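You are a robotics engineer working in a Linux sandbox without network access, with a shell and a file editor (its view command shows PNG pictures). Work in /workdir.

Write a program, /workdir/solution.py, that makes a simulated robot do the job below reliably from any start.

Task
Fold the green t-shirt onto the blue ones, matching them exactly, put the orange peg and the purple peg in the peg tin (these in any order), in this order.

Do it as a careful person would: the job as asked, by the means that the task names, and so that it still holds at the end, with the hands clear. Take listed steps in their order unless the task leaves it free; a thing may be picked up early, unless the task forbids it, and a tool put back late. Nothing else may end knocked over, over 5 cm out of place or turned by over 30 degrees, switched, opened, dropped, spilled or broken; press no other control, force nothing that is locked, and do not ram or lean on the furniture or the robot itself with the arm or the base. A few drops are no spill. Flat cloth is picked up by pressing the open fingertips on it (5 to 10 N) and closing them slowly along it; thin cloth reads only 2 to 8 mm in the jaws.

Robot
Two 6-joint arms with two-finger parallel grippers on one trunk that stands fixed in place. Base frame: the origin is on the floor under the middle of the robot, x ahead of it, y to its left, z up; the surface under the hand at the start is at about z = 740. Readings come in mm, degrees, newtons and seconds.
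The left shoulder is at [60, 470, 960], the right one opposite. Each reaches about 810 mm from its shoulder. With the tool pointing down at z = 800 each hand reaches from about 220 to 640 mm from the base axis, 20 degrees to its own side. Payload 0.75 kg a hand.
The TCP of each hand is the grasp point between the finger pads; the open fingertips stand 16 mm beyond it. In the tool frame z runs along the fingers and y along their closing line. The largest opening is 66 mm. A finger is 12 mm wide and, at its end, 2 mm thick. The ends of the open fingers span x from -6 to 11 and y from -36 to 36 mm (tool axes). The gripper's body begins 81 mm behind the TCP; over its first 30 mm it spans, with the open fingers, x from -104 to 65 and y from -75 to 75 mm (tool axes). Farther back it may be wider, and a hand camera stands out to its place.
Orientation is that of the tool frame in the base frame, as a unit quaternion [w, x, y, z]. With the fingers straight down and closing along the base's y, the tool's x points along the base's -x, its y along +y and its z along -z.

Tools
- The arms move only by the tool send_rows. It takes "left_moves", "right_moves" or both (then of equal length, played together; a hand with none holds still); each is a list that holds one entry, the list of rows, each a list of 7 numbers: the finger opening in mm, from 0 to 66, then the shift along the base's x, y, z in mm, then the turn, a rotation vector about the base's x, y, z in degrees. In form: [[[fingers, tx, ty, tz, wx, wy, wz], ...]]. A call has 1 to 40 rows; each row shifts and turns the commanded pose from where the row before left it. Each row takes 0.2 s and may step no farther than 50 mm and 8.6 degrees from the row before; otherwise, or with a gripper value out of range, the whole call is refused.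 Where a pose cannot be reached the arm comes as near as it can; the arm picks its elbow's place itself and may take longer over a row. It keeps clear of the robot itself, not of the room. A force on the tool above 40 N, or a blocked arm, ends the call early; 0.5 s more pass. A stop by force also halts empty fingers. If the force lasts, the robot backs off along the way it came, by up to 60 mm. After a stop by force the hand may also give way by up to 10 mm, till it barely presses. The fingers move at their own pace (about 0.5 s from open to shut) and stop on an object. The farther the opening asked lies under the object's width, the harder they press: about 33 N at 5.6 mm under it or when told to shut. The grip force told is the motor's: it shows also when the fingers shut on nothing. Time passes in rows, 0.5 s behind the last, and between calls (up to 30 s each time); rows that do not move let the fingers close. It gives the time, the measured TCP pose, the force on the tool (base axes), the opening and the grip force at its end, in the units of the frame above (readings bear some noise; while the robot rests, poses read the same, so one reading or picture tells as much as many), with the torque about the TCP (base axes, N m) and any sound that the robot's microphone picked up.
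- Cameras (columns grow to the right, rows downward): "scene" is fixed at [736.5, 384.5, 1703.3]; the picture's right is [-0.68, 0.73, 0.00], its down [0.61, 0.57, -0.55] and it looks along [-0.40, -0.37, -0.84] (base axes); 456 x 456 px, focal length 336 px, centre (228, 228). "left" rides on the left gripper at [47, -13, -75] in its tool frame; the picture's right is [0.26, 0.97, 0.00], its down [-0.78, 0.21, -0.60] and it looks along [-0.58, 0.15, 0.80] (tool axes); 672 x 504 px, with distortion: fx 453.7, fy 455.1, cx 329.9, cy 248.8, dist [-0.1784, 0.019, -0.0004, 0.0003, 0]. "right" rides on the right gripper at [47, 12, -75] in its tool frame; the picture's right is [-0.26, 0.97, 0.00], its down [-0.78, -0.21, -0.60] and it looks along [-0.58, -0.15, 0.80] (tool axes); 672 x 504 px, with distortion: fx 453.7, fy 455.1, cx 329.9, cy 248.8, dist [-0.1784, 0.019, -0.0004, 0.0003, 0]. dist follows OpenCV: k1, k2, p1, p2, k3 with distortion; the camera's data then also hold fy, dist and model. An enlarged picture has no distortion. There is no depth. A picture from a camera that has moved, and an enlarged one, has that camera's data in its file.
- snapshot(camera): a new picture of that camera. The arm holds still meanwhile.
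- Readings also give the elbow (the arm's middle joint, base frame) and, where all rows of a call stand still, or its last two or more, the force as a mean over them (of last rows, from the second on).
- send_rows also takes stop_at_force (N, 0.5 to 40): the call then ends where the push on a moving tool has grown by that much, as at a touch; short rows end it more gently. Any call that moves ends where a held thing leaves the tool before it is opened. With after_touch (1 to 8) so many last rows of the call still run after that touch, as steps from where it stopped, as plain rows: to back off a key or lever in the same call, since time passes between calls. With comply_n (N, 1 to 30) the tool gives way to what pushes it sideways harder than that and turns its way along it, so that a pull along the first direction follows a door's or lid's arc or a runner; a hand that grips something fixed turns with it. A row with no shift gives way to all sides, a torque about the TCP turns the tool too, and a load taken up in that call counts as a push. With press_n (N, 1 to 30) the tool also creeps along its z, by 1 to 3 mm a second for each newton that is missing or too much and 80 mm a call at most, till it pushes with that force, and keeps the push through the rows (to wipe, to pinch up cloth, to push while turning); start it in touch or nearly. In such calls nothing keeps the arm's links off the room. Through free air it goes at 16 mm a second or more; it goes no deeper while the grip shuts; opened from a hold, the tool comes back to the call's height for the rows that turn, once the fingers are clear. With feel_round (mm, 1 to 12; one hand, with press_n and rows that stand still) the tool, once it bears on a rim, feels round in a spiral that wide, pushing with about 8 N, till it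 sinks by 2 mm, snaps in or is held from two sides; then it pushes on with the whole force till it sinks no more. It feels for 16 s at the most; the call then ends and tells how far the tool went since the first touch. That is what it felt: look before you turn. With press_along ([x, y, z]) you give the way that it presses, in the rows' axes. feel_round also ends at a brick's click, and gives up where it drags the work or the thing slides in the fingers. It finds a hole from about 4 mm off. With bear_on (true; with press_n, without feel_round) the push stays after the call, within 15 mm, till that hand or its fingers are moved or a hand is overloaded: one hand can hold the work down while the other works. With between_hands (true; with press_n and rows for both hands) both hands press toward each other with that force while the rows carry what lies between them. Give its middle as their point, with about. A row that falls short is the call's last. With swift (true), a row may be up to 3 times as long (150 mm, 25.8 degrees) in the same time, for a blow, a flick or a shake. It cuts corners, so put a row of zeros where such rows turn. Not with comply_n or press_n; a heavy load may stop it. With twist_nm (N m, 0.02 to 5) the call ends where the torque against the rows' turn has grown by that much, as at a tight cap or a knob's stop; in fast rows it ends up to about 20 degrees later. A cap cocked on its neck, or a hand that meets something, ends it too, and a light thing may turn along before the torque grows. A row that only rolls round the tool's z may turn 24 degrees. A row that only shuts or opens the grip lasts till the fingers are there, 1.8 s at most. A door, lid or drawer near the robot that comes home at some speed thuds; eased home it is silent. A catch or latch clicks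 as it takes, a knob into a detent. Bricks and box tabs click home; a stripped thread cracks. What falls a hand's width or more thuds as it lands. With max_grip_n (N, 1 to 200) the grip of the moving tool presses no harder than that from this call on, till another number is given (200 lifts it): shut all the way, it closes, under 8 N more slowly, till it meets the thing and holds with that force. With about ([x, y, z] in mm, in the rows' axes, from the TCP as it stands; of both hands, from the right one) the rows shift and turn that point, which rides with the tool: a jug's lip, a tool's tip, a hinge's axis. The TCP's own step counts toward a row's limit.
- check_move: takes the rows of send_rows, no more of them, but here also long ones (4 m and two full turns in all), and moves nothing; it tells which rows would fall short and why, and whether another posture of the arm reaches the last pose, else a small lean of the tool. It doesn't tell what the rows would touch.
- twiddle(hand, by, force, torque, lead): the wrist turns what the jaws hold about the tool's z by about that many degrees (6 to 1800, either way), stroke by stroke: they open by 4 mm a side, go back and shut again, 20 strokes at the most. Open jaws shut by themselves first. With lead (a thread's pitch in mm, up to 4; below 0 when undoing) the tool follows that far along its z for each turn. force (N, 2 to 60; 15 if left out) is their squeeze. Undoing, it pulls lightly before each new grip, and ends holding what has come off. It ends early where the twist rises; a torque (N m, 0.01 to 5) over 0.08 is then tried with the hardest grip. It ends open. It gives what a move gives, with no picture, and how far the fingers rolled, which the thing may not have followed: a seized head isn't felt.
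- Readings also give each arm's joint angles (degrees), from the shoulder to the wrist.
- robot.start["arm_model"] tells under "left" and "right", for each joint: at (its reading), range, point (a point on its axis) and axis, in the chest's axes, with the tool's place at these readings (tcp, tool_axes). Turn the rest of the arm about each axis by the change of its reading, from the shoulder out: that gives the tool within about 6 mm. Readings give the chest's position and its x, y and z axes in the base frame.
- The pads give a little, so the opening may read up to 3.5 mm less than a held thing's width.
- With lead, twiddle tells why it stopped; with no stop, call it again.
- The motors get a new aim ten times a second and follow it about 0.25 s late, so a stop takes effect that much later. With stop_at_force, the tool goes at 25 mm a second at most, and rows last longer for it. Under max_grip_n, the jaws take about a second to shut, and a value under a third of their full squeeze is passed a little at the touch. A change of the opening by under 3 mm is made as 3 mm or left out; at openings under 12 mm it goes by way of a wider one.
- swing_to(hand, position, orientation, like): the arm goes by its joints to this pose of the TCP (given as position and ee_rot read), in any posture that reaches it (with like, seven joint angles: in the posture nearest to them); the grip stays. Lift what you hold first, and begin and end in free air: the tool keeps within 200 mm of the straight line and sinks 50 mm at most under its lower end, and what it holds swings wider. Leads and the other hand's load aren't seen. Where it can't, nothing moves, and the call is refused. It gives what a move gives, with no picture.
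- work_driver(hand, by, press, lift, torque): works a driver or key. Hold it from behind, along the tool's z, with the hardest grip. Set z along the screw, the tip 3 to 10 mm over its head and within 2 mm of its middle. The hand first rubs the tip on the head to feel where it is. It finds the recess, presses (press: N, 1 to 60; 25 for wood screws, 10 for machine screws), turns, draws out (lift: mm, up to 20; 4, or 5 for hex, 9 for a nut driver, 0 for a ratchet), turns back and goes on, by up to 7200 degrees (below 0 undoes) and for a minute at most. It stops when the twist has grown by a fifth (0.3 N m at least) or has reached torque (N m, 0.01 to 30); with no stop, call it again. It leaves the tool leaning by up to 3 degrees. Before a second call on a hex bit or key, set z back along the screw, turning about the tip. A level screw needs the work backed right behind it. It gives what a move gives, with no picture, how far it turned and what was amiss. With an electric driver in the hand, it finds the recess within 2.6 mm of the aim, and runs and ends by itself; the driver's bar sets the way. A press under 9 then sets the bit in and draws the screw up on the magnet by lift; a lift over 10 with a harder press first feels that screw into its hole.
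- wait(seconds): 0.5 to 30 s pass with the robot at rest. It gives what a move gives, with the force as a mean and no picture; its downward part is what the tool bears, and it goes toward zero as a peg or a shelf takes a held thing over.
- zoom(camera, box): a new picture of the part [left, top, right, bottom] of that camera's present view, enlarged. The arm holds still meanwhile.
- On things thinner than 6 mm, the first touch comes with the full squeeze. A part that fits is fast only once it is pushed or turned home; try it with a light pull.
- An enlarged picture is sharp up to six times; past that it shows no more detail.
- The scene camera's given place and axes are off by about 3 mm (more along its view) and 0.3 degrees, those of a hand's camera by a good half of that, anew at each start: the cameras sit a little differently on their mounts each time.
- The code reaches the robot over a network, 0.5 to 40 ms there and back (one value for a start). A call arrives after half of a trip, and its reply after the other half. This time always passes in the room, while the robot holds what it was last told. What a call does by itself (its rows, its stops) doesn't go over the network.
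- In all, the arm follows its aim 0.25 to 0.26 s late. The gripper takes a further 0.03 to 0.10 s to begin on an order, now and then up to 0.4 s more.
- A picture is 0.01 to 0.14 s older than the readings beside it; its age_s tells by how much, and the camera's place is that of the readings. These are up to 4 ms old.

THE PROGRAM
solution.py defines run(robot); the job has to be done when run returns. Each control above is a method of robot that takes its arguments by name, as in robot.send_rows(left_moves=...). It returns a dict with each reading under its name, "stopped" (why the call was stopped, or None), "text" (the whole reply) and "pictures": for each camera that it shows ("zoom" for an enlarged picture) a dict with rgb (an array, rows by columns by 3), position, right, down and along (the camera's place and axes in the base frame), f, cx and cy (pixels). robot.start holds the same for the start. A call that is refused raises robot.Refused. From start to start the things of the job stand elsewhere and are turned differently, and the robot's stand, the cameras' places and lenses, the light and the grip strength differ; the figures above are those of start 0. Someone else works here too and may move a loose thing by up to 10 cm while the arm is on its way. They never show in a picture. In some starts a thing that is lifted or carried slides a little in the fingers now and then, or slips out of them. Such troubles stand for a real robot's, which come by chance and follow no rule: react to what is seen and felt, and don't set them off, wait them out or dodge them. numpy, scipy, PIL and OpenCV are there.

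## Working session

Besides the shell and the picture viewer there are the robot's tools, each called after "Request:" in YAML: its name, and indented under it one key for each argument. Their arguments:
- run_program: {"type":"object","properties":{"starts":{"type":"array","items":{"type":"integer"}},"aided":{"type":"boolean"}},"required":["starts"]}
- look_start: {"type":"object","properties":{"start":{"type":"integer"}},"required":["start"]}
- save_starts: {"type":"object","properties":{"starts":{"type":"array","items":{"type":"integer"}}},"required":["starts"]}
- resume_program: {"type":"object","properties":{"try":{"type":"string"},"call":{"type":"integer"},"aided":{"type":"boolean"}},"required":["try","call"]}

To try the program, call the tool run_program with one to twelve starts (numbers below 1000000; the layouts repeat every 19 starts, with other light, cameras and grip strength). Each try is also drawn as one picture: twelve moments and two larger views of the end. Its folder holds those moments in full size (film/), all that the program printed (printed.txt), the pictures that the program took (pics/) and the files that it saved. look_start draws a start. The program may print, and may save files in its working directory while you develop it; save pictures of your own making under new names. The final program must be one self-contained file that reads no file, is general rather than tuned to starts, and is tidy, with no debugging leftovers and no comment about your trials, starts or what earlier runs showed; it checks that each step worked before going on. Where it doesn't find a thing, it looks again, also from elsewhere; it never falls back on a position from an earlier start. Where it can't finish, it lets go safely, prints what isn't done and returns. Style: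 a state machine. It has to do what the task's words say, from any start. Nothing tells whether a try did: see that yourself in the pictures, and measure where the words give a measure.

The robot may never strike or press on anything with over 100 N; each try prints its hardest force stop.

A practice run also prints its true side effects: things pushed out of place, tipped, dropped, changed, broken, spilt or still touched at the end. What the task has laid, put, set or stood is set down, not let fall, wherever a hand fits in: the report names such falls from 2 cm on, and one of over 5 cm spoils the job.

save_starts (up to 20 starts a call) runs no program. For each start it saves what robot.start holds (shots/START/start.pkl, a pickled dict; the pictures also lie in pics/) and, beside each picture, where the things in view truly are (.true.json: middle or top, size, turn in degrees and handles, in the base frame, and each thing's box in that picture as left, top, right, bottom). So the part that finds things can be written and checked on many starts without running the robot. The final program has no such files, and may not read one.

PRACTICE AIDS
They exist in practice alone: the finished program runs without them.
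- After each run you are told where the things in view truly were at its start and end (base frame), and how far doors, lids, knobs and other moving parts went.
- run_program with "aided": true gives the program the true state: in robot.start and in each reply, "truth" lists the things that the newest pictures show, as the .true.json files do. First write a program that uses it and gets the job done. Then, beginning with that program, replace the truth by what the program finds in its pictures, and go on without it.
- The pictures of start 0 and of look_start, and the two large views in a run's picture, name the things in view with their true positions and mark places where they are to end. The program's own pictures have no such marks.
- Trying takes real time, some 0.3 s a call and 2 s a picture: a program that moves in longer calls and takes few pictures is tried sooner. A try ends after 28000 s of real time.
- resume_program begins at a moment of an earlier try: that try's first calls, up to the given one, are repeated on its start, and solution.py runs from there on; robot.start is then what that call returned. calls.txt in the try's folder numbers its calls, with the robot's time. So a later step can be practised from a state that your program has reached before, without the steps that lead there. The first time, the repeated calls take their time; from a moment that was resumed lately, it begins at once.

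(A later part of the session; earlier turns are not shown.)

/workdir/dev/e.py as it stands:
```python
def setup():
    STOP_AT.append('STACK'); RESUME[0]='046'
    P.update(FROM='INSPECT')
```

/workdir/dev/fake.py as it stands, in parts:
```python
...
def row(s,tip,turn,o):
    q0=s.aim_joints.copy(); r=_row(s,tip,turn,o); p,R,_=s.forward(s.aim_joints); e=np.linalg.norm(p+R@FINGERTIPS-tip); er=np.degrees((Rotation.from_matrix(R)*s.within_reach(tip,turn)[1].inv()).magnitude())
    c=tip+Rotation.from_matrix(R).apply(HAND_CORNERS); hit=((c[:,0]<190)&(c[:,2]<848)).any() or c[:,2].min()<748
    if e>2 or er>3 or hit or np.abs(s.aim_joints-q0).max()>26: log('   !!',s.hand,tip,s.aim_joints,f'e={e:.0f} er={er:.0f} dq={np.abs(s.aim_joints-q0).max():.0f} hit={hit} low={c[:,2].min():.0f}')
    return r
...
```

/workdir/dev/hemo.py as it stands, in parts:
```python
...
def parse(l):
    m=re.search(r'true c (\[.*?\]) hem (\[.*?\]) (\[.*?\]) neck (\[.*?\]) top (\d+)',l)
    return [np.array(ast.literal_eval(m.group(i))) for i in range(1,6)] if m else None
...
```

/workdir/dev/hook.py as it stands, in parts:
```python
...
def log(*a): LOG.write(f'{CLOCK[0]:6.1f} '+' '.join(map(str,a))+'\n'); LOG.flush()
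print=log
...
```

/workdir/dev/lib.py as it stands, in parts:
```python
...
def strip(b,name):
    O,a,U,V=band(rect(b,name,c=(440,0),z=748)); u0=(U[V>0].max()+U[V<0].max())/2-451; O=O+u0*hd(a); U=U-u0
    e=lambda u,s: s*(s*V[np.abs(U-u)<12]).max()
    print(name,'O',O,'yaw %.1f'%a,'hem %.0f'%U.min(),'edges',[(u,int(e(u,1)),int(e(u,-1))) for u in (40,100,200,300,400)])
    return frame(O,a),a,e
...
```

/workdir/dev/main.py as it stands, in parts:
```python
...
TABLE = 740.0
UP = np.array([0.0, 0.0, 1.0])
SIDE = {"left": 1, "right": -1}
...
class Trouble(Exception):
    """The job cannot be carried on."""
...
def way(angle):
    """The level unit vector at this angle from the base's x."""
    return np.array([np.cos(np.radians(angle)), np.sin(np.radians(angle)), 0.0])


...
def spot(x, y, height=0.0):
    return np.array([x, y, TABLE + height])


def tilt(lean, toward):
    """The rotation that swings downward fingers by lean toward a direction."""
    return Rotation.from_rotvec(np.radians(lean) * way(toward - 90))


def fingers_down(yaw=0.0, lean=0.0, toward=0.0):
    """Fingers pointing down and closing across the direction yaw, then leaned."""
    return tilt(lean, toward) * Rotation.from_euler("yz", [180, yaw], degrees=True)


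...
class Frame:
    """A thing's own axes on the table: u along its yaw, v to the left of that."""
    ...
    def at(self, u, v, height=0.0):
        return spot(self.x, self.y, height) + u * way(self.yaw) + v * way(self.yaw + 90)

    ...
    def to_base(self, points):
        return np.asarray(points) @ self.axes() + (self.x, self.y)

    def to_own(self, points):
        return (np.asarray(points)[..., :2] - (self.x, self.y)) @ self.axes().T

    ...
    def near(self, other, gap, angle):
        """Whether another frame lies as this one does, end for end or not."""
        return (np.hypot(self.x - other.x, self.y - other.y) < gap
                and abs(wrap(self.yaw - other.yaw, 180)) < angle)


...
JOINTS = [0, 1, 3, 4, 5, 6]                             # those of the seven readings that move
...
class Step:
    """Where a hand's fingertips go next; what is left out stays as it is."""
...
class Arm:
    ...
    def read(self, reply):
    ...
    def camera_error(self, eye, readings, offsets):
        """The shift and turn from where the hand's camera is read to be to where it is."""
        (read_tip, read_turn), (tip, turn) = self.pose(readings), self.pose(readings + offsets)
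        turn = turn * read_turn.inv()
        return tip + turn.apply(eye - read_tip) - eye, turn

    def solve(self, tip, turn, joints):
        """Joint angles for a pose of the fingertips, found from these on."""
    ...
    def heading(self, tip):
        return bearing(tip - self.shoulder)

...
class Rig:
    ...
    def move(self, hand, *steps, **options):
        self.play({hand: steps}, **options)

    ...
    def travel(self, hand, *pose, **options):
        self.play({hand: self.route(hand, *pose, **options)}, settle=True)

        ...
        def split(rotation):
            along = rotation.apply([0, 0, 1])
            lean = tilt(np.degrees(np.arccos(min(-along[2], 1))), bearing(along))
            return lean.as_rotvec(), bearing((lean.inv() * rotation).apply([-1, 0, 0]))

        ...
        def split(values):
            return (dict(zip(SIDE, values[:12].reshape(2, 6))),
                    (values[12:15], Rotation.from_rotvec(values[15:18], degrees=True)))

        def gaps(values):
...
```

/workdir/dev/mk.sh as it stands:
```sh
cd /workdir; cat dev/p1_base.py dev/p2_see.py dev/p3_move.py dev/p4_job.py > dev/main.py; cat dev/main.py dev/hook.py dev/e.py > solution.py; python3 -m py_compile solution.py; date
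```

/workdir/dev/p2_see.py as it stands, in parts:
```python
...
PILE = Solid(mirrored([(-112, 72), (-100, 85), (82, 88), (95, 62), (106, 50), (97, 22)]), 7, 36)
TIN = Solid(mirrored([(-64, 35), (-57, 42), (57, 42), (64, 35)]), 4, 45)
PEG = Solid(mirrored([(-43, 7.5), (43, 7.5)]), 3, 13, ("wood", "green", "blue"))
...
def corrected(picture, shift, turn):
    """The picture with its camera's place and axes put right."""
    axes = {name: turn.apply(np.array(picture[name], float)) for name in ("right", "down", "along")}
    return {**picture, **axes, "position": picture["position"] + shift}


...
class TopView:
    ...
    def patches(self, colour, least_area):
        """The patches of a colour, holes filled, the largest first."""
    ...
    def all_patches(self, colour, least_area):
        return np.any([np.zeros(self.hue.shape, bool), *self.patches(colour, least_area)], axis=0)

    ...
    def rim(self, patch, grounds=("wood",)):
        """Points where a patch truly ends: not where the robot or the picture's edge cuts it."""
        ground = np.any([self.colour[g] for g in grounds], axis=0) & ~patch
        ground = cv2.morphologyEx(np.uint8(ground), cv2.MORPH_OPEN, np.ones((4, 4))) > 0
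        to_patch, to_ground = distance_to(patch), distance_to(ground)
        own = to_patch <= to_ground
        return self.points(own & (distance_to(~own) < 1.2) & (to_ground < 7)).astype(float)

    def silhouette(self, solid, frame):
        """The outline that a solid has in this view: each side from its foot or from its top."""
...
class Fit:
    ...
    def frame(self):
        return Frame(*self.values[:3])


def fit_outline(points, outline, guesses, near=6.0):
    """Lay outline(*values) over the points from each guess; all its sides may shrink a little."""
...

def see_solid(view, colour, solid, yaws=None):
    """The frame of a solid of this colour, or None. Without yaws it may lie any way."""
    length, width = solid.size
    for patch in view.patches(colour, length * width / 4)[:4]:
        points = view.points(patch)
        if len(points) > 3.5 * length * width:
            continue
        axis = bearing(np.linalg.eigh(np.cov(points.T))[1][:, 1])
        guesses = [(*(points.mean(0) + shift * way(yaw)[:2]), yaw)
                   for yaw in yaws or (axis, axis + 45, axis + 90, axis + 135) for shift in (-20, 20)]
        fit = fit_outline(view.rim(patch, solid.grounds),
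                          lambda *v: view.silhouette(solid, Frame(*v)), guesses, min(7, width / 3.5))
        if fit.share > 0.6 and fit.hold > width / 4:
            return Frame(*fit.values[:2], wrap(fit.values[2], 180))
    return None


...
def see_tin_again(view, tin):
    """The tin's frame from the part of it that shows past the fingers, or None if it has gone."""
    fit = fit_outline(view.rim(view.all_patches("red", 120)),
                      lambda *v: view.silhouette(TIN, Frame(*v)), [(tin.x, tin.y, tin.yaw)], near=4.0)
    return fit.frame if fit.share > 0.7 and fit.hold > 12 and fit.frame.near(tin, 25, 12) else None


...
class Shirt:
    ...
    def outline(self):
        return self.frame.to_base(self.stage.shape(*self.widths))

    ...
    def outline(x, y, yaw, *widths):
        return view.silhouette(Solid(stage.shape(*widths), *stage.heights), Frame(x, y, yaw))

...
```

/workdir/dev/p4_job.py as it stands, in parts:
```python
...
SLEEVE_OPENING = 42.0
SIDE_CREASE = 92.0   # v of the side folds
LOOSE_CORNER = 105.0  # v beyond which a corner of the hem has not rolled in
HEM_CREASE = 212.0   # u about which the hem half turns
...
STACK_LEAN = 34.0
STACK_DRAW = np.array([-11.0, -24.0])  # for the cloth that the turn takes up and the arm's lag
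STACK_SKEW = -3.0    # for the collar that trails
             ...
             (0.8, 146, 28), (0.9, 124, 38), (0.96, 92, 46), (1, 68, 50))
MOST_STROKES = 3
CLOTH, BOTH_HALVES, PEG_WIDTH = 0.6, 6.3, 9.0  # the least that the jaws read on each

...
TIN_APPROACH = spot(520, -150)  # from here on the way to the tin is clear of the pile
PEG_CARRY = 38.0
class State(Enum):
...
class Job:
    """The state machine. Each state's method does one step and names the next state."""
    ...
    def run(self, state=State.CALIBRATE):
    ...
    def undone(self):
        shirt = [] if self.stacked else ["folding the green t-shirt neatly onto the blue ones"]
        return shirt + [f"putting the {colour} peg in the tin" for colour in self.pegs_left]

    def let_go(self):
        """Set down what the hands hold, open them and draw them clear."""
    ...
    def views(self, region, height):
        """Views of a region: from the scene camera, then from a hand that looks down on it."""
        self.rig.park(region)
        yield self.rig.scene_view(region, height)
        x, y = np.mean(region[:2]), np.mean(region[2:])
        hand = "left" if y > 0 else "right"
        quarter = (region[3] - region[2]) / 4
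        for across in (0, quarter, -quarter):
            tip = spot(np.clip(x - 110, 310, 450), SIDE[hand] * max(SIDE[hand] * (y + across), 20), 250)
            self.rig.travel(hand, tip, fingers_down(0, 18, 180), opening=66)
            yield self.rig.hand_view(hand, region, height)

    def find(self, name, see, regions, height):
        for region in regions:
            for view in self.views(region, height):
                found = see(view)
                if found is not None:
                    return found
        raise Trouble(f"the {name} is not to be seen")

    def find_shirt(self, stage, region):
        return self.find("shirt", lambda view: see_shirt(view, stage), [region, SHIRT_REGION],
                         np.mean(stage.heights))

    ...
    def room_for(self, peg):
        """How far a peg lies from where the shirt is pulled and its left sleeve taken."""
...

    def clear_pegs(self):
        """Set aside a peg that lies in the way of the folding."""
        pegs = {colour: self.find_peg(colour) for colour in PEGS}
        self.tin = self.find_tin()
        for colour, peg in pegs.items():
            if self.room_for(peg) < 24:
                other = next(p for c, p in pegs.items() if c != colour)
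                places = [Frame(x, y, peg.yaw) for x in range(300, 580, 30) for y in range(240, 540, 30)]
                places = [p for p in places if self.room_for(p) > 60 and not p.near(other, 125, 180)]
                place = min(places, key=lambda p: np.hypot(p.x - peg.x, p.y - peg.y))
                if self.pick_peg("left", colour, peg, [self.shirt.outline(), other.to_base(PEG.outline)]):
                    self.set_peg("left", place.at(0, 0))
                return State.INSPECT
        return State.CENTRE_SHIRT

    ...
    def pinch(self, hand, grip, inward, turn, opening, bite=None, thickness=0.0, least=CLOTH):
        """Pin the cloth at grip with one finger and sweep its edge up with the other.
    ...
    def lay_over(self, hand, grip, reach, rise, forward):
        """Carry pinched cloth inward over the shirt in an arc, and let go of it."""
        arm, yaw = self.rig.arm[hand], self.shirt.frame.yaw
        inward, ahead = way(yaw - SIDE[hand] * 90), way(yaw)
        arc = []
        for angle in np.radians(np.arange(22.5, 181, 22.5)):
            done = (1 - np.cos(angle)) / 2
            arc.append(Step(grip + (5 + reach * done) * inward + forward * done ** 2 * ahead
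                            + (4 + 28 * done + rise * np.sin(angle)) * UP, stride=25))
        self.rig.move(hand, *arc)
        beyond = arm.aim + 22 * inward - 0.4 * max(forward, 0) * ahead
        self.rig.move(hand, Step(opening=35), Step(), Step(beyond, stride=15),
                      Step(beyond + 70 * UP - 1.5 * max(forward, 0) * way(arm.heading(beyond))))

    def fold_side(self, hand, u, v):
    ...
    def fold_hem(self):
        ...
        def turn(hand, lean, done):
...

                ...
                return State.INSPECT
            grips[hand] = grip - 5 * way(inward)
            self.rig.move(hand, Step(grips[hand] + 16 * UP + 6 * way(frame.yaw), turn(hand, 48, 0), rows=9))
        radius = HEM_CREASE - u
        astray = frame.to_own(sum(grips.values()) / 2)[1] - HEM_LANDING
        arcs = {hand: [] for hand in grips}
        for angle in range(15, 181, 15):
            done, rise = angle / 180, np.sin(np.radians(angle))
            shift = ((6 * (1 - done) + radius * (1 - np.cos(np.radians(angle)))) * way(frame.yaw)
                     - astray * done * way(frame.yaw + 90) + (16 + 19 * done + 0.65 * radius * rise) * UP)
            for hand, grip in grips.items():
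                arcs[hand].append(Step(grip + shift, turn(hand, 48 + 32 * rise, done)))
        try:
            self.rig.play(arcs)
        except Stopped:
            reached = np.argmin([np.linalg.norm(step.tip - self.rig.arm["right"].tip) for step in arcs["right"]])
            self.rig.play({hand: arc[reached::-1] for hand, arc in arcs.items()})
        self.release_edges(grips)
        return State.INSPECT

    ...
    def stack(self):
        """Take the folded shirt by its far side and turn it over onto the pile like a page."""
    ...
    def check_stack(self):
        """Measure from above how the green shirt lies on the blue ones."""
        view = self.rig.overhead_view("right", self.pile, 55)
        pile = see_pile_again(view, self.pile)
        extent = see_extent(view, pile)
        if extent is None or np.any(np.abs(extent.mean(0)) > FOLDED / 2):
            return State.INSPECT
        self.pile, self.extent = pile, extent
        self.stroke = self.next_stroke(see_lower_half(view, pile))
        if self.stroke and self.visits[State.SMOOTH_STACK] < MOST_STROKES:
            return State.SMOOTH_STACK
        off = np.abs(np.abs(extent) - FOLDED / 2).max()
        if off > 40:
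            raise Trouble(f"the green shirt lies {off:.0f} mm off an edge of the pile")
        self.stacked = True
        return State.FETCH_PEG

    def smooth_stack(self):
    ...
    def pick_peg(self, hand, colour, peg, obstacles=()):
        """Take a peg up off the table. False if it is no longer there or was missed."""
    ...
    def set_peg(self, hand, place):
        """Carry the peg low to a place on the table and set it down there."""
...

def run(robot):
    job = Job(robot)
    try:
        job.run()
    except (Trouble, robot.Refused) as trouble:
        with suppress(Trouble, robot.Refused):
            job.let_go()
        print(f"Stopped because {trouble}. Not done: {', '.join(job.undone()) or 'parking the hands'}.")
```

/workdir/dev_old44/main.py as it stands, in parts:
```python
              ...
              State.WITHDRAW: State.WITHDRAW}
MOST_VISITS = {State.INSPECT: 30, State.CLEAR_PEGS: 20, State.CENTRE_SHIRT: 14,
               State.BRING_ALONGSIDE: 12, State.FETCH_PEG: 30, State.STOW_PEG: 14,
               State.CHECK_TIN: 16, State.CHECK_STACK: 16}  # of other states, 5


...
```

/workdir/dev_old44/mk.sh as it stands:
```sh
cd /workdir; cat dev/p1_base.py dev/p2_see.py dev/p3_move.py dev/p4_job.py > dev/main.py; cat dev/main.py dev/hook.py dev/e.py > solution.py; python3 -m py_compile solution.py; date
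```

```bash
cd /workdir; head -48 runs/047_start583/log.txt | cut -c1-190; ls runs/047_start583 | grep top_ | tr '\n' ' '; python3 dev/seq.py 047 - 400x4 strip:0 shift:0 strip:1 strip:2 packet:0 extent:-1
```

```text
 141.2 {'FROM': 'INSPECT'}
 141.2 resumed 140.7 FOLD_HEM
 141.2 STATE INSPECT call 0
 141.2 SEE strip (212,17,-1.9) [87. 99.] share 0.84 reach 119 87 | true c [448, 10] hem [223, -40, 746] [242, 111, 750] neck [640, -2, 742] top 768
 141.2 SEE one_side (209,-28,-12.5) [ 43. -34.] share 0.78  | true c [448, 10] hem [223, -40, 746] [242, 111, 750] neck [640, -2, 742] top 768
 141.2 STATE TUCK_CORNER call 2
 145.9   travel<pinch l tip=[263. 132. 794.] e=[ -8.   4. -11.] Fz=1 w=41.8 
 146.8   pinch<tuck_corner l tip=[263. 131. 775.] e=[-7.  4. -5.] Fz=2 w=41.8 
 146.8 SEE edge [-0. -9.  0.]
 148.2   touch_down<pinch l tip=[276. 109. 751.] e=[ 6. -9.  4.] Fz=2 w=41.8 
 149.8   touch_down<pinch l tip=[277. 108. 740.] e=[  7. -10.   3.] Fz=11 w=41.4 press 
 151.5   pinch<tuck_corner l tip=[277.  88. 741.] e=[ 7. -9.  2.] Fz=7 w=5.0 press 
 153.7   lay_over<tuck_corner l tip=[260.  22. 770.] e=[ 3. -7. -2.] Fz=1 w=4.9 
 155.7   lay_over<tuck_corner l tip=[259.   4. 843.] e=[ 2. -3.  1.] Fz=-2 w=34.7 
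 155.7 STATE INSPECT call 10
 159.6   park<inspect l tip=[378. 587. 943.] e=[7. 5. 3.] Fz=-2 w=34.7 
 159.6 SEE strip (210,8,-0.3) [ 77. 101.] share 0.96 reach 75 79 | true c [446, 6] hem [222, -41, 746] [233, 14, 749] neck [640, -2, 742] top 775
 159.6 STATE TUCK_CORNER call 12
 159.6 STATE FOLD_HEM call 12
 162.4   travel<pinch r tip=[249. -70. 801.] e=[-5. -2. -6.] Fz=1 w=47.2 
 163.4   pinch<fold_hem r tip=[253. -69. 780.] e=[-1. -1. -3.] Fz=1 w=47.2 
 163.4 SEE edge [ 0. 10.  0.]
 164.8   touch_down<pinch r tip=[258. -53. 749.] e=[ 4.  5. -1.] Fz=2 w=47.2 
 166.3   touch_down<pinch r tip=[258. -52. 742.] e=[4. 6. 6.] Fz=14 w=48.1 press 
 168.1   pinch<fold_hem r tip=[256. -29. 743.] e=[6. 6. 3.] Fz=8 w=7.9 press 
 170.4   fold_hem<run r tip=[258. -36. 753.] e=[ 2.  4. -3.] Fz=1 w=3.8 
 173.8   travel<pinch l tip=[251.  88. 801.] e=[-4.  4. -7.] Fz=2 w=46.4 
 174.7   pinch<fold_hem l tip=[251.  87. 778.] e=[-4.  3. -5.] Fz=2 w=46.4 
 174.7 SEE edge [ -0. -14.   0.]
 176.1   touch_down<pinch l tip=[259.  59. 756.] e=[  4. -10.   6.] Fz=2 w=46.4 
 177.7   touch_down<pinch l tip=[259.  59. 742.] e=[  4. -10.   3.] Fz=8 w=46.6 press 
 179.4   pinch<fold_hem l tip=[256.  36. 741.] e=[  6. -10.   4.] Fz=9 w=5.6 press 
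 181.8   fold_hem<run l tip=[257.  36. 757.] e=[  1. -16.   1.] Fz=3 w=3.8 
 189.6   fold_hem<run r tip=[597. -46. 771.] e=[ 3.  1. -4.] Fz=2 w=3.2 
 189.6   fold_hem<run l tip=[592.  41. 774.] e=[-3. -4. -1.] Fz=2 w=3.4 
 195.9   release_edges<fold_hem r tip=[ 601. -130.  855.] e=[  1.  -4. -10.] Fz=-3 w=24.3 
 195.9   release_edges<fold_hem l tip=[595. 125. 855.] e=[ -6.   0. -10.] Fz=-2 w=23.6 
 195.9 STATE INSPECT call 28
 203.3   park<inspect l tip=[293. 239. 942.] e=[-0.  2.  2.] Fz=-1 w=23.6 
 203.3   park<inspect r tip=[ 461. -325.  938.] e=[-3. -2. -2.] Fz=0 w=24.3 
 203.3 SEE packet (541,4,1.7) [97.] share 0.96  | true c [530, 5] hem [637, -45, 762] [618, 43, 746] neck [636, 1, 742] top 785
 203.3 STATE BRING_ALONGSIDE call 30
 205.3   park<bring_alongside l tip=[383. 358. 943.] e=[12.  1.  3.] Fz=-1 w=23.6 
 205.3   park<bring_alongside r tip=[ 493. -470.  939.] e=[ 3.  0. -1.] Fz=-1 w=24.3 
 205.3 SEE blue scene (364,-562,-0.2) | true [358.0, -564.0, 771.0] -89.0
 209.1   travel<bring_alongside r tip=[543.   5. 805.] e=[ 2.  1. -5.] Fz=1 w=65.9 
 210.5   touch_down<bring_alongside r tip=[537.   0. 752.] e=[-4. -4. -7.] Fz=3 w=65.9 
 212.0   touch_down<bring_alongside r tip=[539.   2. 750.] e=[-2. -2. 10.] Fz=8 w=65.7 press 
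top_01_strip.png top_02_one_side.png top_03_shift.png top_04_strip.png top_05_shift.png top_06_shift.png top_07_packet.png top_08_blue.png top_09_packet.png top_10_blue.png top_11_blue.png top_12_packet.png top_13_extent.png top_14_packet.png top_15_blue.png top_16_blue.png top_17_packet.png top_18_extent.png 
```

View /workdir/pics/v.png

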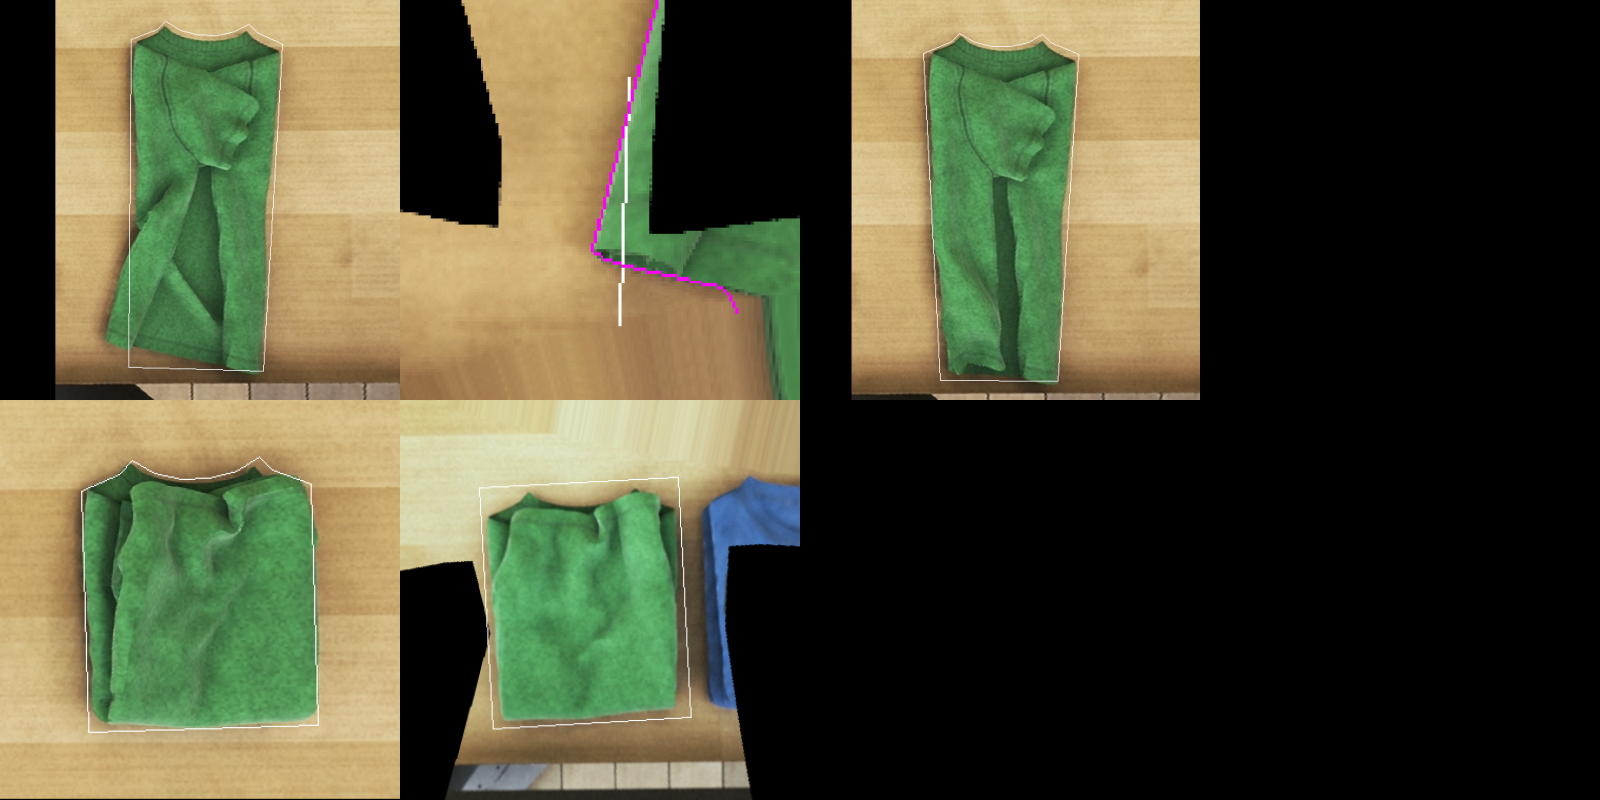

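```bash
cd /workdir; cat > dev/land.py <<'E'
import sys,glob,re,numpy as np
R=[]
for n,draw,du in (('044',-27,-8),('045',-25,-10),('046',-21,None),*[(a,-24,-11) for a in sys.argv[1:]]):
  for d in sorted(glob.glob(f'/workdir/runs/{n}_*')):
    L=open(d+'/log.txt').read(); s=int(d.split('start')[1])
    if n=='044' and "'STACK_BITE': 44" not in L: continue
    T=L[L.find('STATE STACK'):]; m=re.search(r'SEE end \[(.*?)\].*?frame \((.*?)\)',T)
    if not m: continue
    e=[float(t) for t in m.group(1).split()]; p=[float(t) for t in m.group(2).split(',')]
    x=[float(t) for t in re.findall(r'SEE extent \[(.*?)\]',L)[-1].split()]; sh=float(re.search(r'SEE showing (\S+)',T).group(1))
    ed=re.findall(r'SEE edge \[(.*?)\]',T); ed=float(ed[-1].split()[1]) if ed else 0
    tips=re.findall(r'stack<run r tip=\[(.*?)\] e=\[(.*?)\]',T); ee=[float(t) for t in tips[1][1].split()]
    w=float([q for q in re.findall(r'pinch<stack.* w=([\d.]+)',T) if float(q)<15][-1])
    R.append((int(n),s%19,(e[1]+e[3])/2-(draw+24),e[1]+94.5-(draw+24),e[3]-94.5-(draw+24),p[0],p[1],x[3]-x[1],ed,ee[1],w,sh))
R=np.array(R); np.set_printoptions(precision=1,suppress=True,linewidth=200)
names='run lay v right left px py pkw edge ey w show'.split()
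print(R[np.argsort(R[:,1])]); print(R.mean(0),R.std(0))
for t in (2,3,4,11): print(names[t],{names[k]:round(np.corrcoef(R[:,t],R[:,k])[0,1],2) for k in range(5,12)})
E
python3 dev/land.py | sed 's/np.float64//g'
```

```text
[[  44.     0.    11.5    9.5   13.5  302.  -433.   180.     2.    -5.     6.7    9. ]
 [  45.     0.     9.    10.5    7.5  299.  -435.   170.     2.    -2.     6.7    9. ]
 [  46.     0.     8.5   11.5    5.5  299.  -435.   168.     4.    -4.     8.    13. ]
 [  45.     1.     5.     6.5    3.5  304.  -435.   176.     3.    -6.     8.     6. ]
 [  46.     1.    17.    18.5   15.5  303.  -435.   177.     3.    -1.     8.1    0. ]
 [  46.     2.    12.5    9.5   15.5  291.  -416.   173.     4.    -5.     8.2   10. ]
 [  45.     2.    -2.5   -6.5    1.5  290.  -416.   188.     1.    -5.     7.8    8. ]
 [  44.     5.     0.    -6.5    6.5  298.  -534.   181.     5.    -2.     8.2   18. ]
 [  46.     5.     4.    -4.5   12.5  301.  -534.   184.     5.    -2.     8.1   16. ]
 [  45.     5.    -7.   -14.5    0.5  291.  -533.   185.    12.    -0.     7.2   22. ]
 [  45.     6.    -3.5   -4.5   -2.5  345.  -565.   182.    -1.    -2.     6.6    7. ]
 [  46.     6.    -2.5   -7.5    2.5  341.  -564.   183.     1.    -1.     8.3   15. ]
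 [  46.     8.     7.5    4.5   10.5  311.  -433.   186.     6.    -5.     7.     0. ]
 [  45.     8.     6.5    6.5    6.5  313.  -432.   168.     7.    -5.     7.7   17. ]
 [  45.    10.     3.5    6.5    0.5  354.  -467.   170.     1.    -2.     7.     8. ]
 [  44.    10.     0.   -11.5   11.5  351.  -471.   201.     2.    -5.     7.6    6. ]
 [  46.    10.    -5.5   -8.5   -2.5  352.  -469.   181.    -2.    -4.     6.5   11. ]
 [  45.    12.     5.     7.5    2.5  295.  -385.   177.     2.    -6.     7.6    7. ]
 [  46.    12.    13.    12.5   13.5  298.  -385.   176.     2.    -2.     7.2    9. ]
 [  46.    13.    -3.5  -22.5   15.5  364.  -557.   201.    -2.    -3.     7.    26. ]
 [  45.    13.     1.    -1.5    3.5  362.  -557.   174.     2.    -1.     6.8   17. ]
 [  46.    15.    -1.    -5.5    3.5  282.  -512.   186.     7.   -13.     7.8    8. ]
 [  45.    15.     3.     7.5   -1.5  281.  -513.   165.     3.    -3.     6.7   13. ]
 [  44.    15.    10.     0.5   19.5  284.  -510.   195.     4.    -1.     7.9   13. ]
 [  46.    17.     9.     6.5   11.5  342.  -511.   180.     6.    -1.     7.9    9. ]
 [  45.    17.     1.    -4.5    6.5  343.  -510.   175.     2.    -3.     7.    20. ]
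 [  45.    18.    -1.5   -7.5    4.5  293.  -480.   177.     6.    -4.     8.5   19. ]
 [  46.    18.    -9.5  -14.5   -4.5  293.  -481.   184.    -5.    -3.     8.7   11. ]]
[  45.3    8.7    3.2   -0.1    6.5  313.6 -478.9  180.1    2.9   -3.4    7.5   11.7] [ 0.7  5.9  6.5  9.7  6.3 26.7 53.8  8.9  3.3  2.5  0.6  6. ]
v {'px': (-0.26), 'py': (0.55), 'pkw': (-0.36), 'edge': (0.25), 'ey': (0.04), 'w': (0.02), 'show': (-0.45)}
right {'px': (-0.31), 'py': (0.63), 'pkw': (-0.67), 'edge': (0.19), 'ey': (-0.01), 'w': (-0.06), 'show': (-0.57)}
left {'px': (-0.07), 'py': (0.17), 'pkw': (0.3), 'edge': (0.22), 'ey': (0.1), 'w': (0.14), 'show': (-0.05)}
show {'px': (0.16), 'py': (-0.56), 'pkw': (0.08), 'edge': (0.13), 'ey': (0.28), 'w': (0.01), 'show': (1.0)}
```

```bash
cd /workdir; python3 - <<'E'
p='dev/p4_job.py'; s=open(p).read()
s=s.replace("np.array([-11.0, -24.0])","np.array([-11.0, -25.0])").replace("LOOSE_CORNER = 105.0","LOOSE_CORNER = 100.0")
s=s.replace('''        off = np.abs(np.abs(extent) - FOLDED / 2).max()
        if off > 40:
            raise Trouble(f"the green shirt lies {off:.0f} mm off an edge of the pile")
        self.stacked = True
        return State.FETCH_PEG
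''','''        off = np.abs(np.abs(extent) - FOLDED / 2).max()
        if off > 2 * NEAT:
            raise Trouble(f"the green shirt lies {off:.0f} mm off an edge of the pile")
        self.stacked = off <= NEAT
        return State.FETCH_PEG
''')
s=s.replace("MOST_STROKES = 3\n","MOST_STROKES = 3     # to smooth the stack\nNEAT = 25.0          # how far an edge of the folded shirt may lie from the pile's\n")
a=s.index("def run(robot):")
s=s[:a]+'''def run(robot):
    job = Job(robot)
    try:
        job.run()
    except (Trouble, robot.Refused) as trouble:
        print(f"Stopped because {trouble}.")
        with suppress(Trouble, robot.Refused):
            job.let_go()
    for step in job.undone():
        print(f"Not done: {step}.")
'''
s=s.replace('''                places = [p for p in places if self.room_for(p) > 60 and not p.near(other, 125, 180)]
''','''                places = [p for p in places if self.room_for(p) > 60 and not p.near(other, 125, 180)]
                if not places:
                    raise Trouble(f"there is no room to set the {colour} peg aside")
''')
s=s.replace('''        beyond = arm.aim + 22 * inward - 0.4 * max(forward, 0) * ahead
        self.rig.move(hand, Step(opening=35), Step(), Step(beyond, stride=15),
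                      Step(beyond + 70 * UP - 1.5 * max(forward, 0) * way(arm.heading(beyond))))
''','''        back = max(forward, 0)
        beyond = arm.aim + 22 * inward - 0.4 * back * ahead
        self.rig.move(hand, Step(opening=35), Step(), Step(beyond, stride=15),
                      Step(beyond + 70 * UP - 1.5 * back * way(arm.heading(beyond))))
''')
open(p,'w').write(s)
E
sh dev/mk.sh; python3 - <<'E'
import ast,re,collections
src=open('/workdir/dev/main.py').read(); t=ast.parse(src)
names=collections.Counter(re.findall(r'[A-Za-z_]\w*',src))
defs=[n.name for n in ast.walk(t) if isinstance(n,(ast.FunctionDef,ast.ClassDef))]+[n.id for n in ast.walk(t) if isinstance(n,ast.Name) and isinstance(n.ctx,ast.Store)]+[n.attr for n in ast.walk(t) if isinstance(n,ast.Attribute) and isinstance(n.ctx,ast.Store)]+[a.name for n in ast.walk(t) if isinstance(n,(ast.Import,ast.ImportFrom)) for a in n.names]
print('once:',sorted({d for d in defs if names[d]==1}))
for f in ast.walk(t):
    if isinstance(f,ast.FunctionDef):
        st={n.id for n in ast.walk(f) if isinstance(n,ast.Name) and isinstance(n.ctx,ast.Store)}|{a.arg for a in f.args.args}; ld={n.id for n in ast.walk(f) if isinstance(n,ast.Name) and isinstance(n.ctx,ast.Load)}
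        if st-ld-{'_','self'}: print(f.name,st-ld)
L=src.split('\n'); print(len(L),'lines'); print(collections.Counter(len(l)//5*5 for l in L if len(l)>100))
for i,l in enumerate(L):
    if len(l)>105: print(i+1,len(l),l.strip()[:140])
E
```

```text
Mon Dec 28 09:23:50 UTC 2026
once: ['bring_alongside', 'centre_shirt', 'check_stack', 'check_tin', 'clear_pegs', 'fetch_peg', 'fold_hem', 'fold_left', 'fold_right', 'inspect', 'numpy', 'smooth_stack', 'stow_peg', 'tuck_corner', 'withdraw']
1386 lines
Counter({100: 20, 105: 12, 110: 4})
342 112 points = view.eye[:2] + (points - view.eye[:2]) * (view.eye[2] - TABLE - PILE.high) / (view.eye[2] - view.z)
370 107 return np.percentile(frame.to_own(view.points(patches[0])), (0.05, 99.95), axis=0) if patches else None
498 112 self.joints = self.offsets + self.solve(tip, turn, np.array(reply[self.hand + "_joint angles"])[JOINTS])
561 106 near, leaned = tip - max(effort - 54, 0) * way(heading), tilt(min(effort, 54), heading) * turn
758 112 shift, turn = self.arm[hand].camera_error(eye, readings, offsets[hand]) if hand else scene_error
764 107 return np.r_[scale * np.arctan(np.concatenate(list(gaps(values))) / scale) / 3, values / usual]
1005 106 if self.pick_peg("left", colour, peg, [self.shirt.outline(), other.to_base(PEG.outline)]):
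1134 108 self.rig.move(hand, Step(grips[hand] + 16 * UP + 6 * way(frame.yaw), turn(hand, 48, 0), rows=9))
1141 106 - astray * done * way(frame.yaw + 90) + (16 + 19 * done + 0.65 * radius * rise) * UP)
1147 113 reached = np.argmin([np.linalg.norm(step.tip - self.rig.arm["right"].tip) for step in arcs["right"]])
1202 106 place, yaw = start + (end - start) * (min(done / 0.66, 1), done), pile.yaw + STACK_SKEW * done
1341 108 self.rig.travel("right", TIN_APPROACH + PEG_CARRY * UP, fingers_down(tin.yaw), height=PEG_CARRY)
```

```bash
cd /workdir; awk 'length>100 {print FILENAME":"FNR": "$0}' dev/p[1-4]_*.py
```

```text
dev/p2_see.py:223:                    for yaw in yaws or (axis, axis + 45, axis + 90, axis + 135) for shift in (-20, 20)]
dev/p2_see.py:225:                           lambda *v: view.silhouette(solid, Frame(*v)), guesses, min(7, width / 3.5))
dev/p2_see.py:242:     points = view.eye[:2] + (points - view.eye[:2]) * (view.eye[2] - TABLE - PILE.high) / (view.eye[2] - view.z)
dev/p2_see.py:254:                       lambda *v: view.silhouette(TIN, Frame(*v)), [(tin.x, tin.y, tin.yaw)], near=4.0)
dev/p2_see.py:270:     return np.percentile(frame.to_own(view.points(patches[0])), (0.05, 99.95), axis=0) if patches else None
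dev/p2_see.py:301:     """The shirt as it lies: its stage, frame and half widths, and how much of its rim fits those."""
dev/p3_move.py:5: CLEAR_SIGHT = np.array([-0.36, 0.0, 0.93])              # the camera's line of sight past the fingers
dev/p3_move.py:49:         self.joints = self.offsets + self.solve(tip, turn, np.array(reply[self.hand + "_joint angles"])[JOINTS])
dev/p3_move.py:112:             near, leaned = tip - max(effort - 54, 0) * way(heading), tilt(min(effort, 54), heading) * turn
dev/p3_move.py:138:         angle = 0 if step.turn is None else np.degrees((step.turn * self.aim_turn.inv()).magnitude())
dev/p3_move.py:146:         return [self.row(tip + t * shift, Rotation.from_rotvec(t * twist) * turn, opening + t * widening)
dev/p3_move.py:166:         return np.any([np.linalg.norm(np.cross(rays, p - eye), axis=1) < r for p, r in parts], 0).mean()
dev/p3_move.py:289:         error = arm.camera_error(np.array(picture["position"]), arm.joints - arm.offsets, arm.offsets)
dev/p3_move.py:309:                 shift, turn = self.arm[hand].camera_error(eye, readings, offsets[hand]) if hand else scene_error
dev/p3_move.py:315:             return np.r_[scale * np.arctan(np.concatenate(list(gaps(values))) / scale) / 3, values / usual]
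dev/p4_job.py:64: MOST_VISITS = {State.INSPECT: 30, State.TUCK_CORNER: 8, State.CLEAR_PEGS: 20, State.CENTRE_SHIRT: 14,
dev/p4_job.py:127:             tip = spot(np.clip(x - 110, 310, 450), SIDE[hand] * max(SIDE[hand] * (y + across), 20), 250)
dev/p4_job.py:152:         """Learn how the arms' readings and the scene camera are off, from looks at the open shirt."""
dev/p4_job.py:184:         self.shirt = max(seen or [self.find_shirt(*self.expected[0])], key=lambda shirt: shirt.share)
dev/p4_job.py:193:         finger = [(grip[0] + u, -grip[1] - SLEEVE_OPENING - v) for u in (-18, 0, 18) for v in (0, 25)]
dev/p4_job.py:223:                 places = [Frame(x, y, peg.yaw) for x in range(300, 580, 30) for y in range(240, 540, 30)]
dev/p4_job.py:224:                 places = [p for p in places if self.room_for(p) > 60 and not p.near(other, 125, 180)]
dev/p4_job.py:228:                 if self.pick_peg("left", colour, peg, [self.shirt.outline(), other.to_base(PEG.outline)]):
dev/p4_job.py:257:         A close look first corrects the place: by the outline, or by the edge that lies bite outside.
dev/p4_job.py:303:         grip = self.pinch(hand, frame.at(u, side * v), frame.yaw - side * 90, fingers_down(frame.yaw),
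dev/p4_job.py:328:         grip = self.pinch(hand, place, frame.yaw - SIDE[hand] * 90, fingers_down(frame.yaw), 42, bite=22)
dev/p4_job.py:352:             grip = self.pinch(hand, edge + bite * way(inward), inward, turn(hand, 5, 0), bite + 21, bite)
dev/p4_job.py:357:             self.rig.move(hand, Step(grips[hand] + 16 * UP + 6 * way(frame.yaw), turn(hand, 48, 0), rows=9))
dev/p4_job.py:364:                      - astray * done * way(frame.yaw + 90) + (16 + 19 * done + 0.65 * radius * rise) * UP)
dev/p4_job.py:370:             reached = np.argmin([np.linalg.norm(step.tip - self.rig.arm["right"].tip) for step in arcs["right"]])
dev/p4_job.py:397:         if self.extent is not None and length < 22 + 3 * self.slides and abs(angle) < 6 + self.slides:
dev/p4_job.py:425:             place, yaw = start + (end - start) * (min(done / 0.66, 1), done), pile.yaw + STACK_SKEW * done
dev/p4_job.py:430:         self.rig.move("right", Step(opening=24), Step(), Step(arm.aim + 55 * back - 15 * UP, stride=15),
dev/p4_job.py:477:         self.rig.travel("right", pile.at(*start, 115), fingers_down(pile.yaw + 90 * side), opening=66)
dev/p4_job.py:564:             self.rig.travel("right", TIN_APPROACH + PEG_CARRY * UP, fingers_down(tin.yaw), height=PEG_CARRY)
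dev/p4_job.py:589:             self.rig.travel("right", self.tin.at(-55, 0, 150), fingers_down(self.tin.yaw), opening=66)
```

```bash
cd /workdir; python3 - <<'E'
def edit(p,pairs):
    s=open(p).read()
    for a,b in pairs:
        assert s.count(a)==1,(p,a,s.count(a))
        s=s.replace(a,b)
    open(p,'w').write(s)
edit('dev/p2_see.py',[
('''                   for yaw in yaws or (axis, axis + 45, axis + 90, axis + 135) for shift in (-20, 20)]
        fit = fit_outline(view.rim(patch, solid.grounds),
                          lambda *v: view.silhouette(solid, Frame(*v)), guesses, min(7, width / 3.5))
''','''                   for yaw in yaws or axis + np.arange(0, 180, 45) for shift in (-20, 20)]
        fit = fit_solid(view, view.rim(patch, solid.grounds), solid, guesses, min(7, width / 3.5))
'''),
('''def see_solid(view''','''def fit_solid(view, points, solid, guesses, near):
    return fit_outline(points, lambda *pose: view.silhouette(solid, Frame(*pose)), guesses, near)


def see_solid(view'''),
('''    points = view.eye[:2] + (points - view.eye[:2]) * (view.eye[2] - TABLE - PILE.high) / (view.eye[2] - view.z)
''','''    scale = (view.eye[2] - TABLE - PILE.high) / (view.eye[2] - view.z)
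    points = view.eye[:2] + scale * (points - view.eye[:2])
'''),
('''    fit = fit_outline(view.rim(view.all_patches("red", 120)),
                      lambda *v: view.silhouette(TIN, Frame(*v)), [(tin.x, tin.y, tin.yaw)], near=4.0)
''','''    fit = fit_solid(view, view.rim(view.all_patches("red", 120)), TIN, [(tin.x, tin.y, tin.yaw)], 4)
'''),
('''    return np.percentile(frame.to_own(view.points(patches[0])), (0.05, 99.95), axis=0) if patches else None
''','''    if not patches:
        return None
    return np.percentile(frame.to_own(view.points(patches[0])), (0.05, 99.95), axis=0)
'''),
('''"""The shirt as it lies: its stage, frame and half widths, and how much of its rim fits those."""''','''"""The shirt as it lies: its stage, frame and half widths, the share of its rim that fits."""'''),
])
edit('dev/p3_move.py',[
("# the camera's line of sight past the fingers","# the camera's view past the fingers"),
('''        self.joints = self.offsets + self.solve(tip, turn, np.array(reply[self.hand + "_joint angles"])[JOINTS])
''','''        readings = np.array(reply[self.hand + "_joint angles"])[JOINTS]
        self.joints = self.offsets + self.solve(tip, turn, readings)
'''),
('''            near, leaned = tip - max(effort - 54, 0) * way(heading), tilt(min(effort, 54), heading) * turn
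''','''            near = tip - max(effort - 54, 0) * way(heading)
            leaned = tilt(min(effort, 54), heading) * turn
'''),
('''        angle = 0 if step.turn is None else np.degrees((step.turn * self.aim_turn.inv()).magnitude())
        return int(np.ceil(max(step.rows, far / step.stride, angle / 7)))
''','''        angle = 0 if step.turn is None else (step.turn * self.aim_turn.inv()).magnitude()
        return int(np.ceil(max(step.rows, far / step.stride, np.degrees(angle) / 7)))
'''),
('''        return [self.row(tip + t * shift, Rotation.from_rotvec(t * twist) * turn, opening + t * widening)
                for t in np.arange(1, count + 1) / count]
''','''        return [self.row(tip + t * shift, Rotation.from_rotvec(t * twist) * turn,
                         opening + t * widening) for t in np.arange(1, count + 1) / count]
'''),
('''        return np.any([np.linalg.norm(np.cross(rays, p - eye), axis=1) < r for p, r in parts], 0).mean()
''','''        hidden = [np.linalg.norm(np.cross(rays, p - eye), axis=1) < radius for p, radius in parts]
        return np.any(hidden, axis=0).mean()
'''),
('''        error = arm.camera_error(np.array(picture["position"]), arm.joints - arm.offsets, arm.offsets)
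        picture = corrected(picture, *error)
''','''        eye = np.array(picture["position"])
        picture = corrected(picture, *arm.camera_error(eye, arm.joints - arm.offsets, arm.offsets))
'''),
('''                shift, turn = self.arm[hand].camera_error(eye, readings, offsets[hand]) if hand else scene_error
''','''                shift, turn = (self.arm[hand].camera_error(eye, readings, offsets[hand])
                               if hand else scene_error)
'''),
('''            return np.r_[scale * np.arctan(np.concatenate(list(gaps(values))) / scale) / 3, values / usual]
''','''            softened = scale * np.arctan(np.concatenate(list(gaps(values))) / scale)
            return np.r_[softened / 3, values / usual]
'''),
])
edit('dev/p4_job.py',[
('''MOST_VISITS = {State.INSPECT: 30, State.TUCK_CORNER: 8, State.CLEAR_PEGS: 20, State.CENTRE_SHIRT: 14,
               State.BRING_ALONGSIDE: 12, State.FETCH_PEG: 30, State.STOW_PEG: 14,
               State.CHECK_TIN: 16, State.CHECK_STACK: 16}  # of other states, 5
''','''MOST_VISITS = {State.INSPECT: 30, State.CLEAR_PEGS: 20, State.CENTRE_SHIRT: 14,
               State.TUCK_CORNER: 8, State.BRING_ALONGSIDE: 12, State.CHECK_STACK: 16,
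               State.FETCH_PEG: 30, State.STOW_PEG: 14, State.CHECK_TIN: 16}  # of other states, 5
'''),
('''        quarter = (region[3] - region[2]) / 4
        for across in (0, quarter, -quarter):
            tip = spot(np.clip(x - 110, 310, 450), SIDE[hand] * max(SIDE[hand] * (y + across), 20), 250)
''','''        side, quarter = SIDE[hand], (region[3] - region[2]) / 4
        for across in (0, quarter, -quarter):
            tip = spot(np.clip(x - 110, 310, 450), side * max(side * (y + across), 20), 250)
'''),
('"""Learn how the arms\' readings and the scene camera are off, from looks at the open shirt."""','"""Learn how the arms\' readings and the scene camera are off, by looking at the shirt."""'),
('''        self.shirt = max(seen or [self.find_shirt(*self.expected[0])], key=lambda shirt: shirt.share)
''','''        self.shirt = max(seen or [self.find_shirt(*self.expected[0])], key=lambda s: s.share)
'''),
('''        finger = [(grip[0] + u, -grip[1] - SLEEVE_OPENING - v) for u in (-18, 0, 18) for v in (0, 25)]
''','''        finger = [(grip[0] + u, -grip[1] - SLEEVE_OPENING - v)
                  for u in (-18, 0, 18) for v in (0, 25)]
'''),
('''    def clear_pegs(self):
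''','''    def free_place(self, peg, other):
        """The nearest place for a peg that is clear of the shirt and of the other peg."""
        places = [Frame(x, y, peg.yaw) for x in range(300, 580, 30) for y in range(240, 540, 30)]
        places = [p for p in places if self.room_for(p) > 60 and not p.near(other, 125, 180)]
        if not places:
            raise Trouble("there is no room to set a peg aside")
        return min(places, key=lambda p: np.hypot(p.x - peg.x, p.y - peg.y)).at(0, 0)

    def clear_pegs(self):
'''),
('''                places = [Frame(x, y, peg.yaw) for x in range(300, 580, 30) for y in range(240, 540, 30)]
                places = [p for p in places if self.room_for(p) > 60 and not p.near(other, 125, 180)]
                if not places:
                    raise Trouble(f"there is no room to set the {colour} peg aside")
                place = min(places, key=lambda p: np.hypot(p.x - peg.x, p.y - peg.y))
                if self.pick_peg("left", colour, peg, [self.shirt.outline(), other.to_base(PEG.outline)]):
                    self.set_peg("left", place.at(0, 0))
''','''                place = self.free_place(peg, other)
                obstacles = [self.shirt.outline(), other.to_base(PEG.outline)]
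                if self.pick_peg("left", colour, peg, obstacles):
                    self.set_peg("left", place)
'''),
("A close look first corrects the place: by the outline, or by the edge that lies bite outside.","A close look first corrects the place: by the outline, or by the edge lying bite outside."),
('''        grip = self.pinch(hand, frame.at(u, side * v), frame.yaw - side * 90, fingers_down(frame.yaw),
                          SLEEVE_OPENING)
''','''        grip = self.pinch(hand, frame.at(u, side * v), frame.yaw - side * 90,
                          fingers_down(frame.yaw), SLEEVE_OPENING)
'''),
('''        grip = self.pinch(hand, place, frame.yaw - SIDE[hand] * 90, fingers_down(frame.yaw), 42, bite=22)
''','''        grip = self.pinch(hand, place, frame.yaw - SIDE[hand] * 90, fingers_down(frame.yaw),
                          opening=42, bite=22)
'''),
('''            grip = self.pinch(hand, edge + bite * way(inward), inward, turn(hand, 5, 0), bite + 21, bite)
''','''            grip = self.pinch(hand, edge + bite * way(inward), inward, turn(hand, 5, 0),
                              opening=bite + 21, bite=bite)
'''),
('''            self.rig.move(hand, Step(grips[hand] + 16 * UP + 6 * way(frame.yaw), turn(hand, 48, 0), rows=9))
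''','''            lifted = grips[hand] + 16 * UP + 6 * way(frame.yaw)
            self.rig.move(hand, Step(lifted, turn(hand, 48, 0), rows=9))
'''),
('''            shift = ((6 * (1 - done) + radius * (1 - np.cos(np.radians(angle)))) * way(frame.yaw)
                     - astray * done * way(frame.yaw + 90) + (16 + 19 * done + 0.65 * radius * rise) * UP)
''','''            shift = ((6 * (1 - done) + radius * (1 - np.cos(np.radians(angle)))) * way(frame.yaw)
                     - astray * done * way(frame.yaw + 90)
                     + (16 + 19 * done + 0.65 * radius * rise) * UP)
'''),
('''            reached = np.argmin([np.linalg.norm(step.tip - self.rig.arm["right"].tip) for step in arcs["right"]])
''','''            tip = self.rig.arm["right"].tip
            reached = np.argmin([np.linalg.norm(step.tip - tip) for step in arcs["right"]])
'''),
('''        if self.extent is not None and length < 22 + 3 * self.slides and abs(angle) < 6 + self.slides:
''','''        alongside = length < 22 + 3 * self.slides and abs(angle) < 6 + self.slides
        if alongside and self.extent is not None:
'''),
('''            place, yaw = start + (end - start) * (min(done / 0.66, 1), done), pile.yaw + STACK_SKEW * done
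''','''            place = start + (end - start) * (min(done / 0.66, 1), done)
            yaw = pile.yaw + STACK_SKEW * done
'''),
('''        self.rig.move("right", Step(opening=24), Step(), Step(arm.aim + 55 * back - 15 * UP, stride=15),
''','''        self.rig.move("right", Step(opening=24), Step(),
                      Step(arm.aim + 55 * back - 15 * UP, stride=15),
'''),
('''        self.rig.travel("right", pile.at(*start, 115), fingers_down(pile.yaw + 90 * side), opening=66)
''','''        turn = fingers_down(pile.yaw + 90 * side)
        self.rig.travel("right", pile.at(*start, 115), turn, opening=66)
'''),
('''            self.rig.travel("right", TIN_APPROACH + PEG_CARRY * UP, fingers_down(tin.yaw), height=PEG_CARRY)
''','''            self.rig.travel("right", TIN_APPROACH + PEG_CARRY * UP, fingers_down(tin.yaw),
                            height=PEG_CARRY)
'''),
('''            self.rig.travel("right", self.tin.at(-55, 0, 150), fingers_down(self.tin.yaw), opening=66)
''','''            turn = fingers_down(self.tin.yaw)
            self.rig.travel("right", self.tin.at(-55, 0, 150), turn, opening=66)
'''),
])
E
echo 'def setup(): pass' > dev/e.py; sh dev/mk.sh; awk 'length>100' dev/main.py; sed -n 40,80p dev/fake.py; timeout 560 python3 dev/fake.py 6; grep -E "STATE|TROUBLE|FINISHED|Error|!!" /tmp/x_start6/log.txt | awk '{printf "%s %s; ", $2,$3}'; tail -5 /tmp/x_start6/log.txt
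```

```text
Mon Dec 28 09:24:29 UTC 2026
see_extent=lambda *a:np.array([[-110,-95.],[110,95]])
see_pile_again=lambda v,p:p
_spl=see_pile
see_pile=lambda v:JOB[0].pile or _spl(v)
see_tin_again=lambda v,t:t
see_in_tin=lambda v,t,c:c==JOB[0].peg[0]
PG={}
_fp=Job.find_peg
def fp(s,c):
    if c not in PG: PG[c]=_fp(s,c)
    s.rig.park(PEG_REGIONS[0]); return PG[c]
Job.find_peg=fp
_sp=see_peg
see_peg=lambda v,c:PG.get(c) or _sp(v,c)
_set=Job.set_peg
def sp(s,h,place): _set(s,h,place); PG[s.peg[0]]=Frame(*place[:2],PG[s.peg[0]].yaw)
Job.set_peg=sp
_np=Arm.note_press
def np_(s):
    if s.aim[2]>TABLE+55: s.tip=s.tip-50*UP; s.push=0
    _np(s)
Arm.note_press=np_
if len(sys.argv)>2: FIRST[0]=State[sys.argv[2]]
run(Fake())
STATE CALIBRATE; STATE INSPECT; STATE CLEAR_PEGS; STATE CENTRE_SHIRT; STATE INSPECT; STATE CLEAR_PEGS; STATE CENTRE_SHIRT; STATE FOLD_RIGHT; STATE INSPECT; STATE FOLD_LEFT; STATE INSPECT; STATE TUCK_CORNER; STATE FOLD_HEM; STATE INSPECT; STATE BRING_ALONGSIDE; STATE INSPECT; STATE BRING_ALONGSIDE; STATE STACK; STATE CHECK_STACK; STATE SMOOTH_STACK; STATE CHECK_STACK; STATE FETCH_PEG; STATE FETCH_PEG; STATE STOW_PEG; STATE CHECK_TIN; STATE FETCH_PEG; STATE FETCH_PEG; STATE STOW_PEG; STATE CHECK_TIN; STATE WITHDRAW; FINISHED ;  298.1 STATE CHECK_TIN call 166
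 299.4   travel<check_tin r tip=[ 640. -393.  890.] e=[-0. -0. -0.] Fz=0 w=66.0 
 299.4 STATE WITHDRAW call 168
 302.1   park<withdraw r tip=[ 490. -470.  940.] e=[-0. -0. -0.] Fz=0 w=66.0 
 302.1 FINISHED
```

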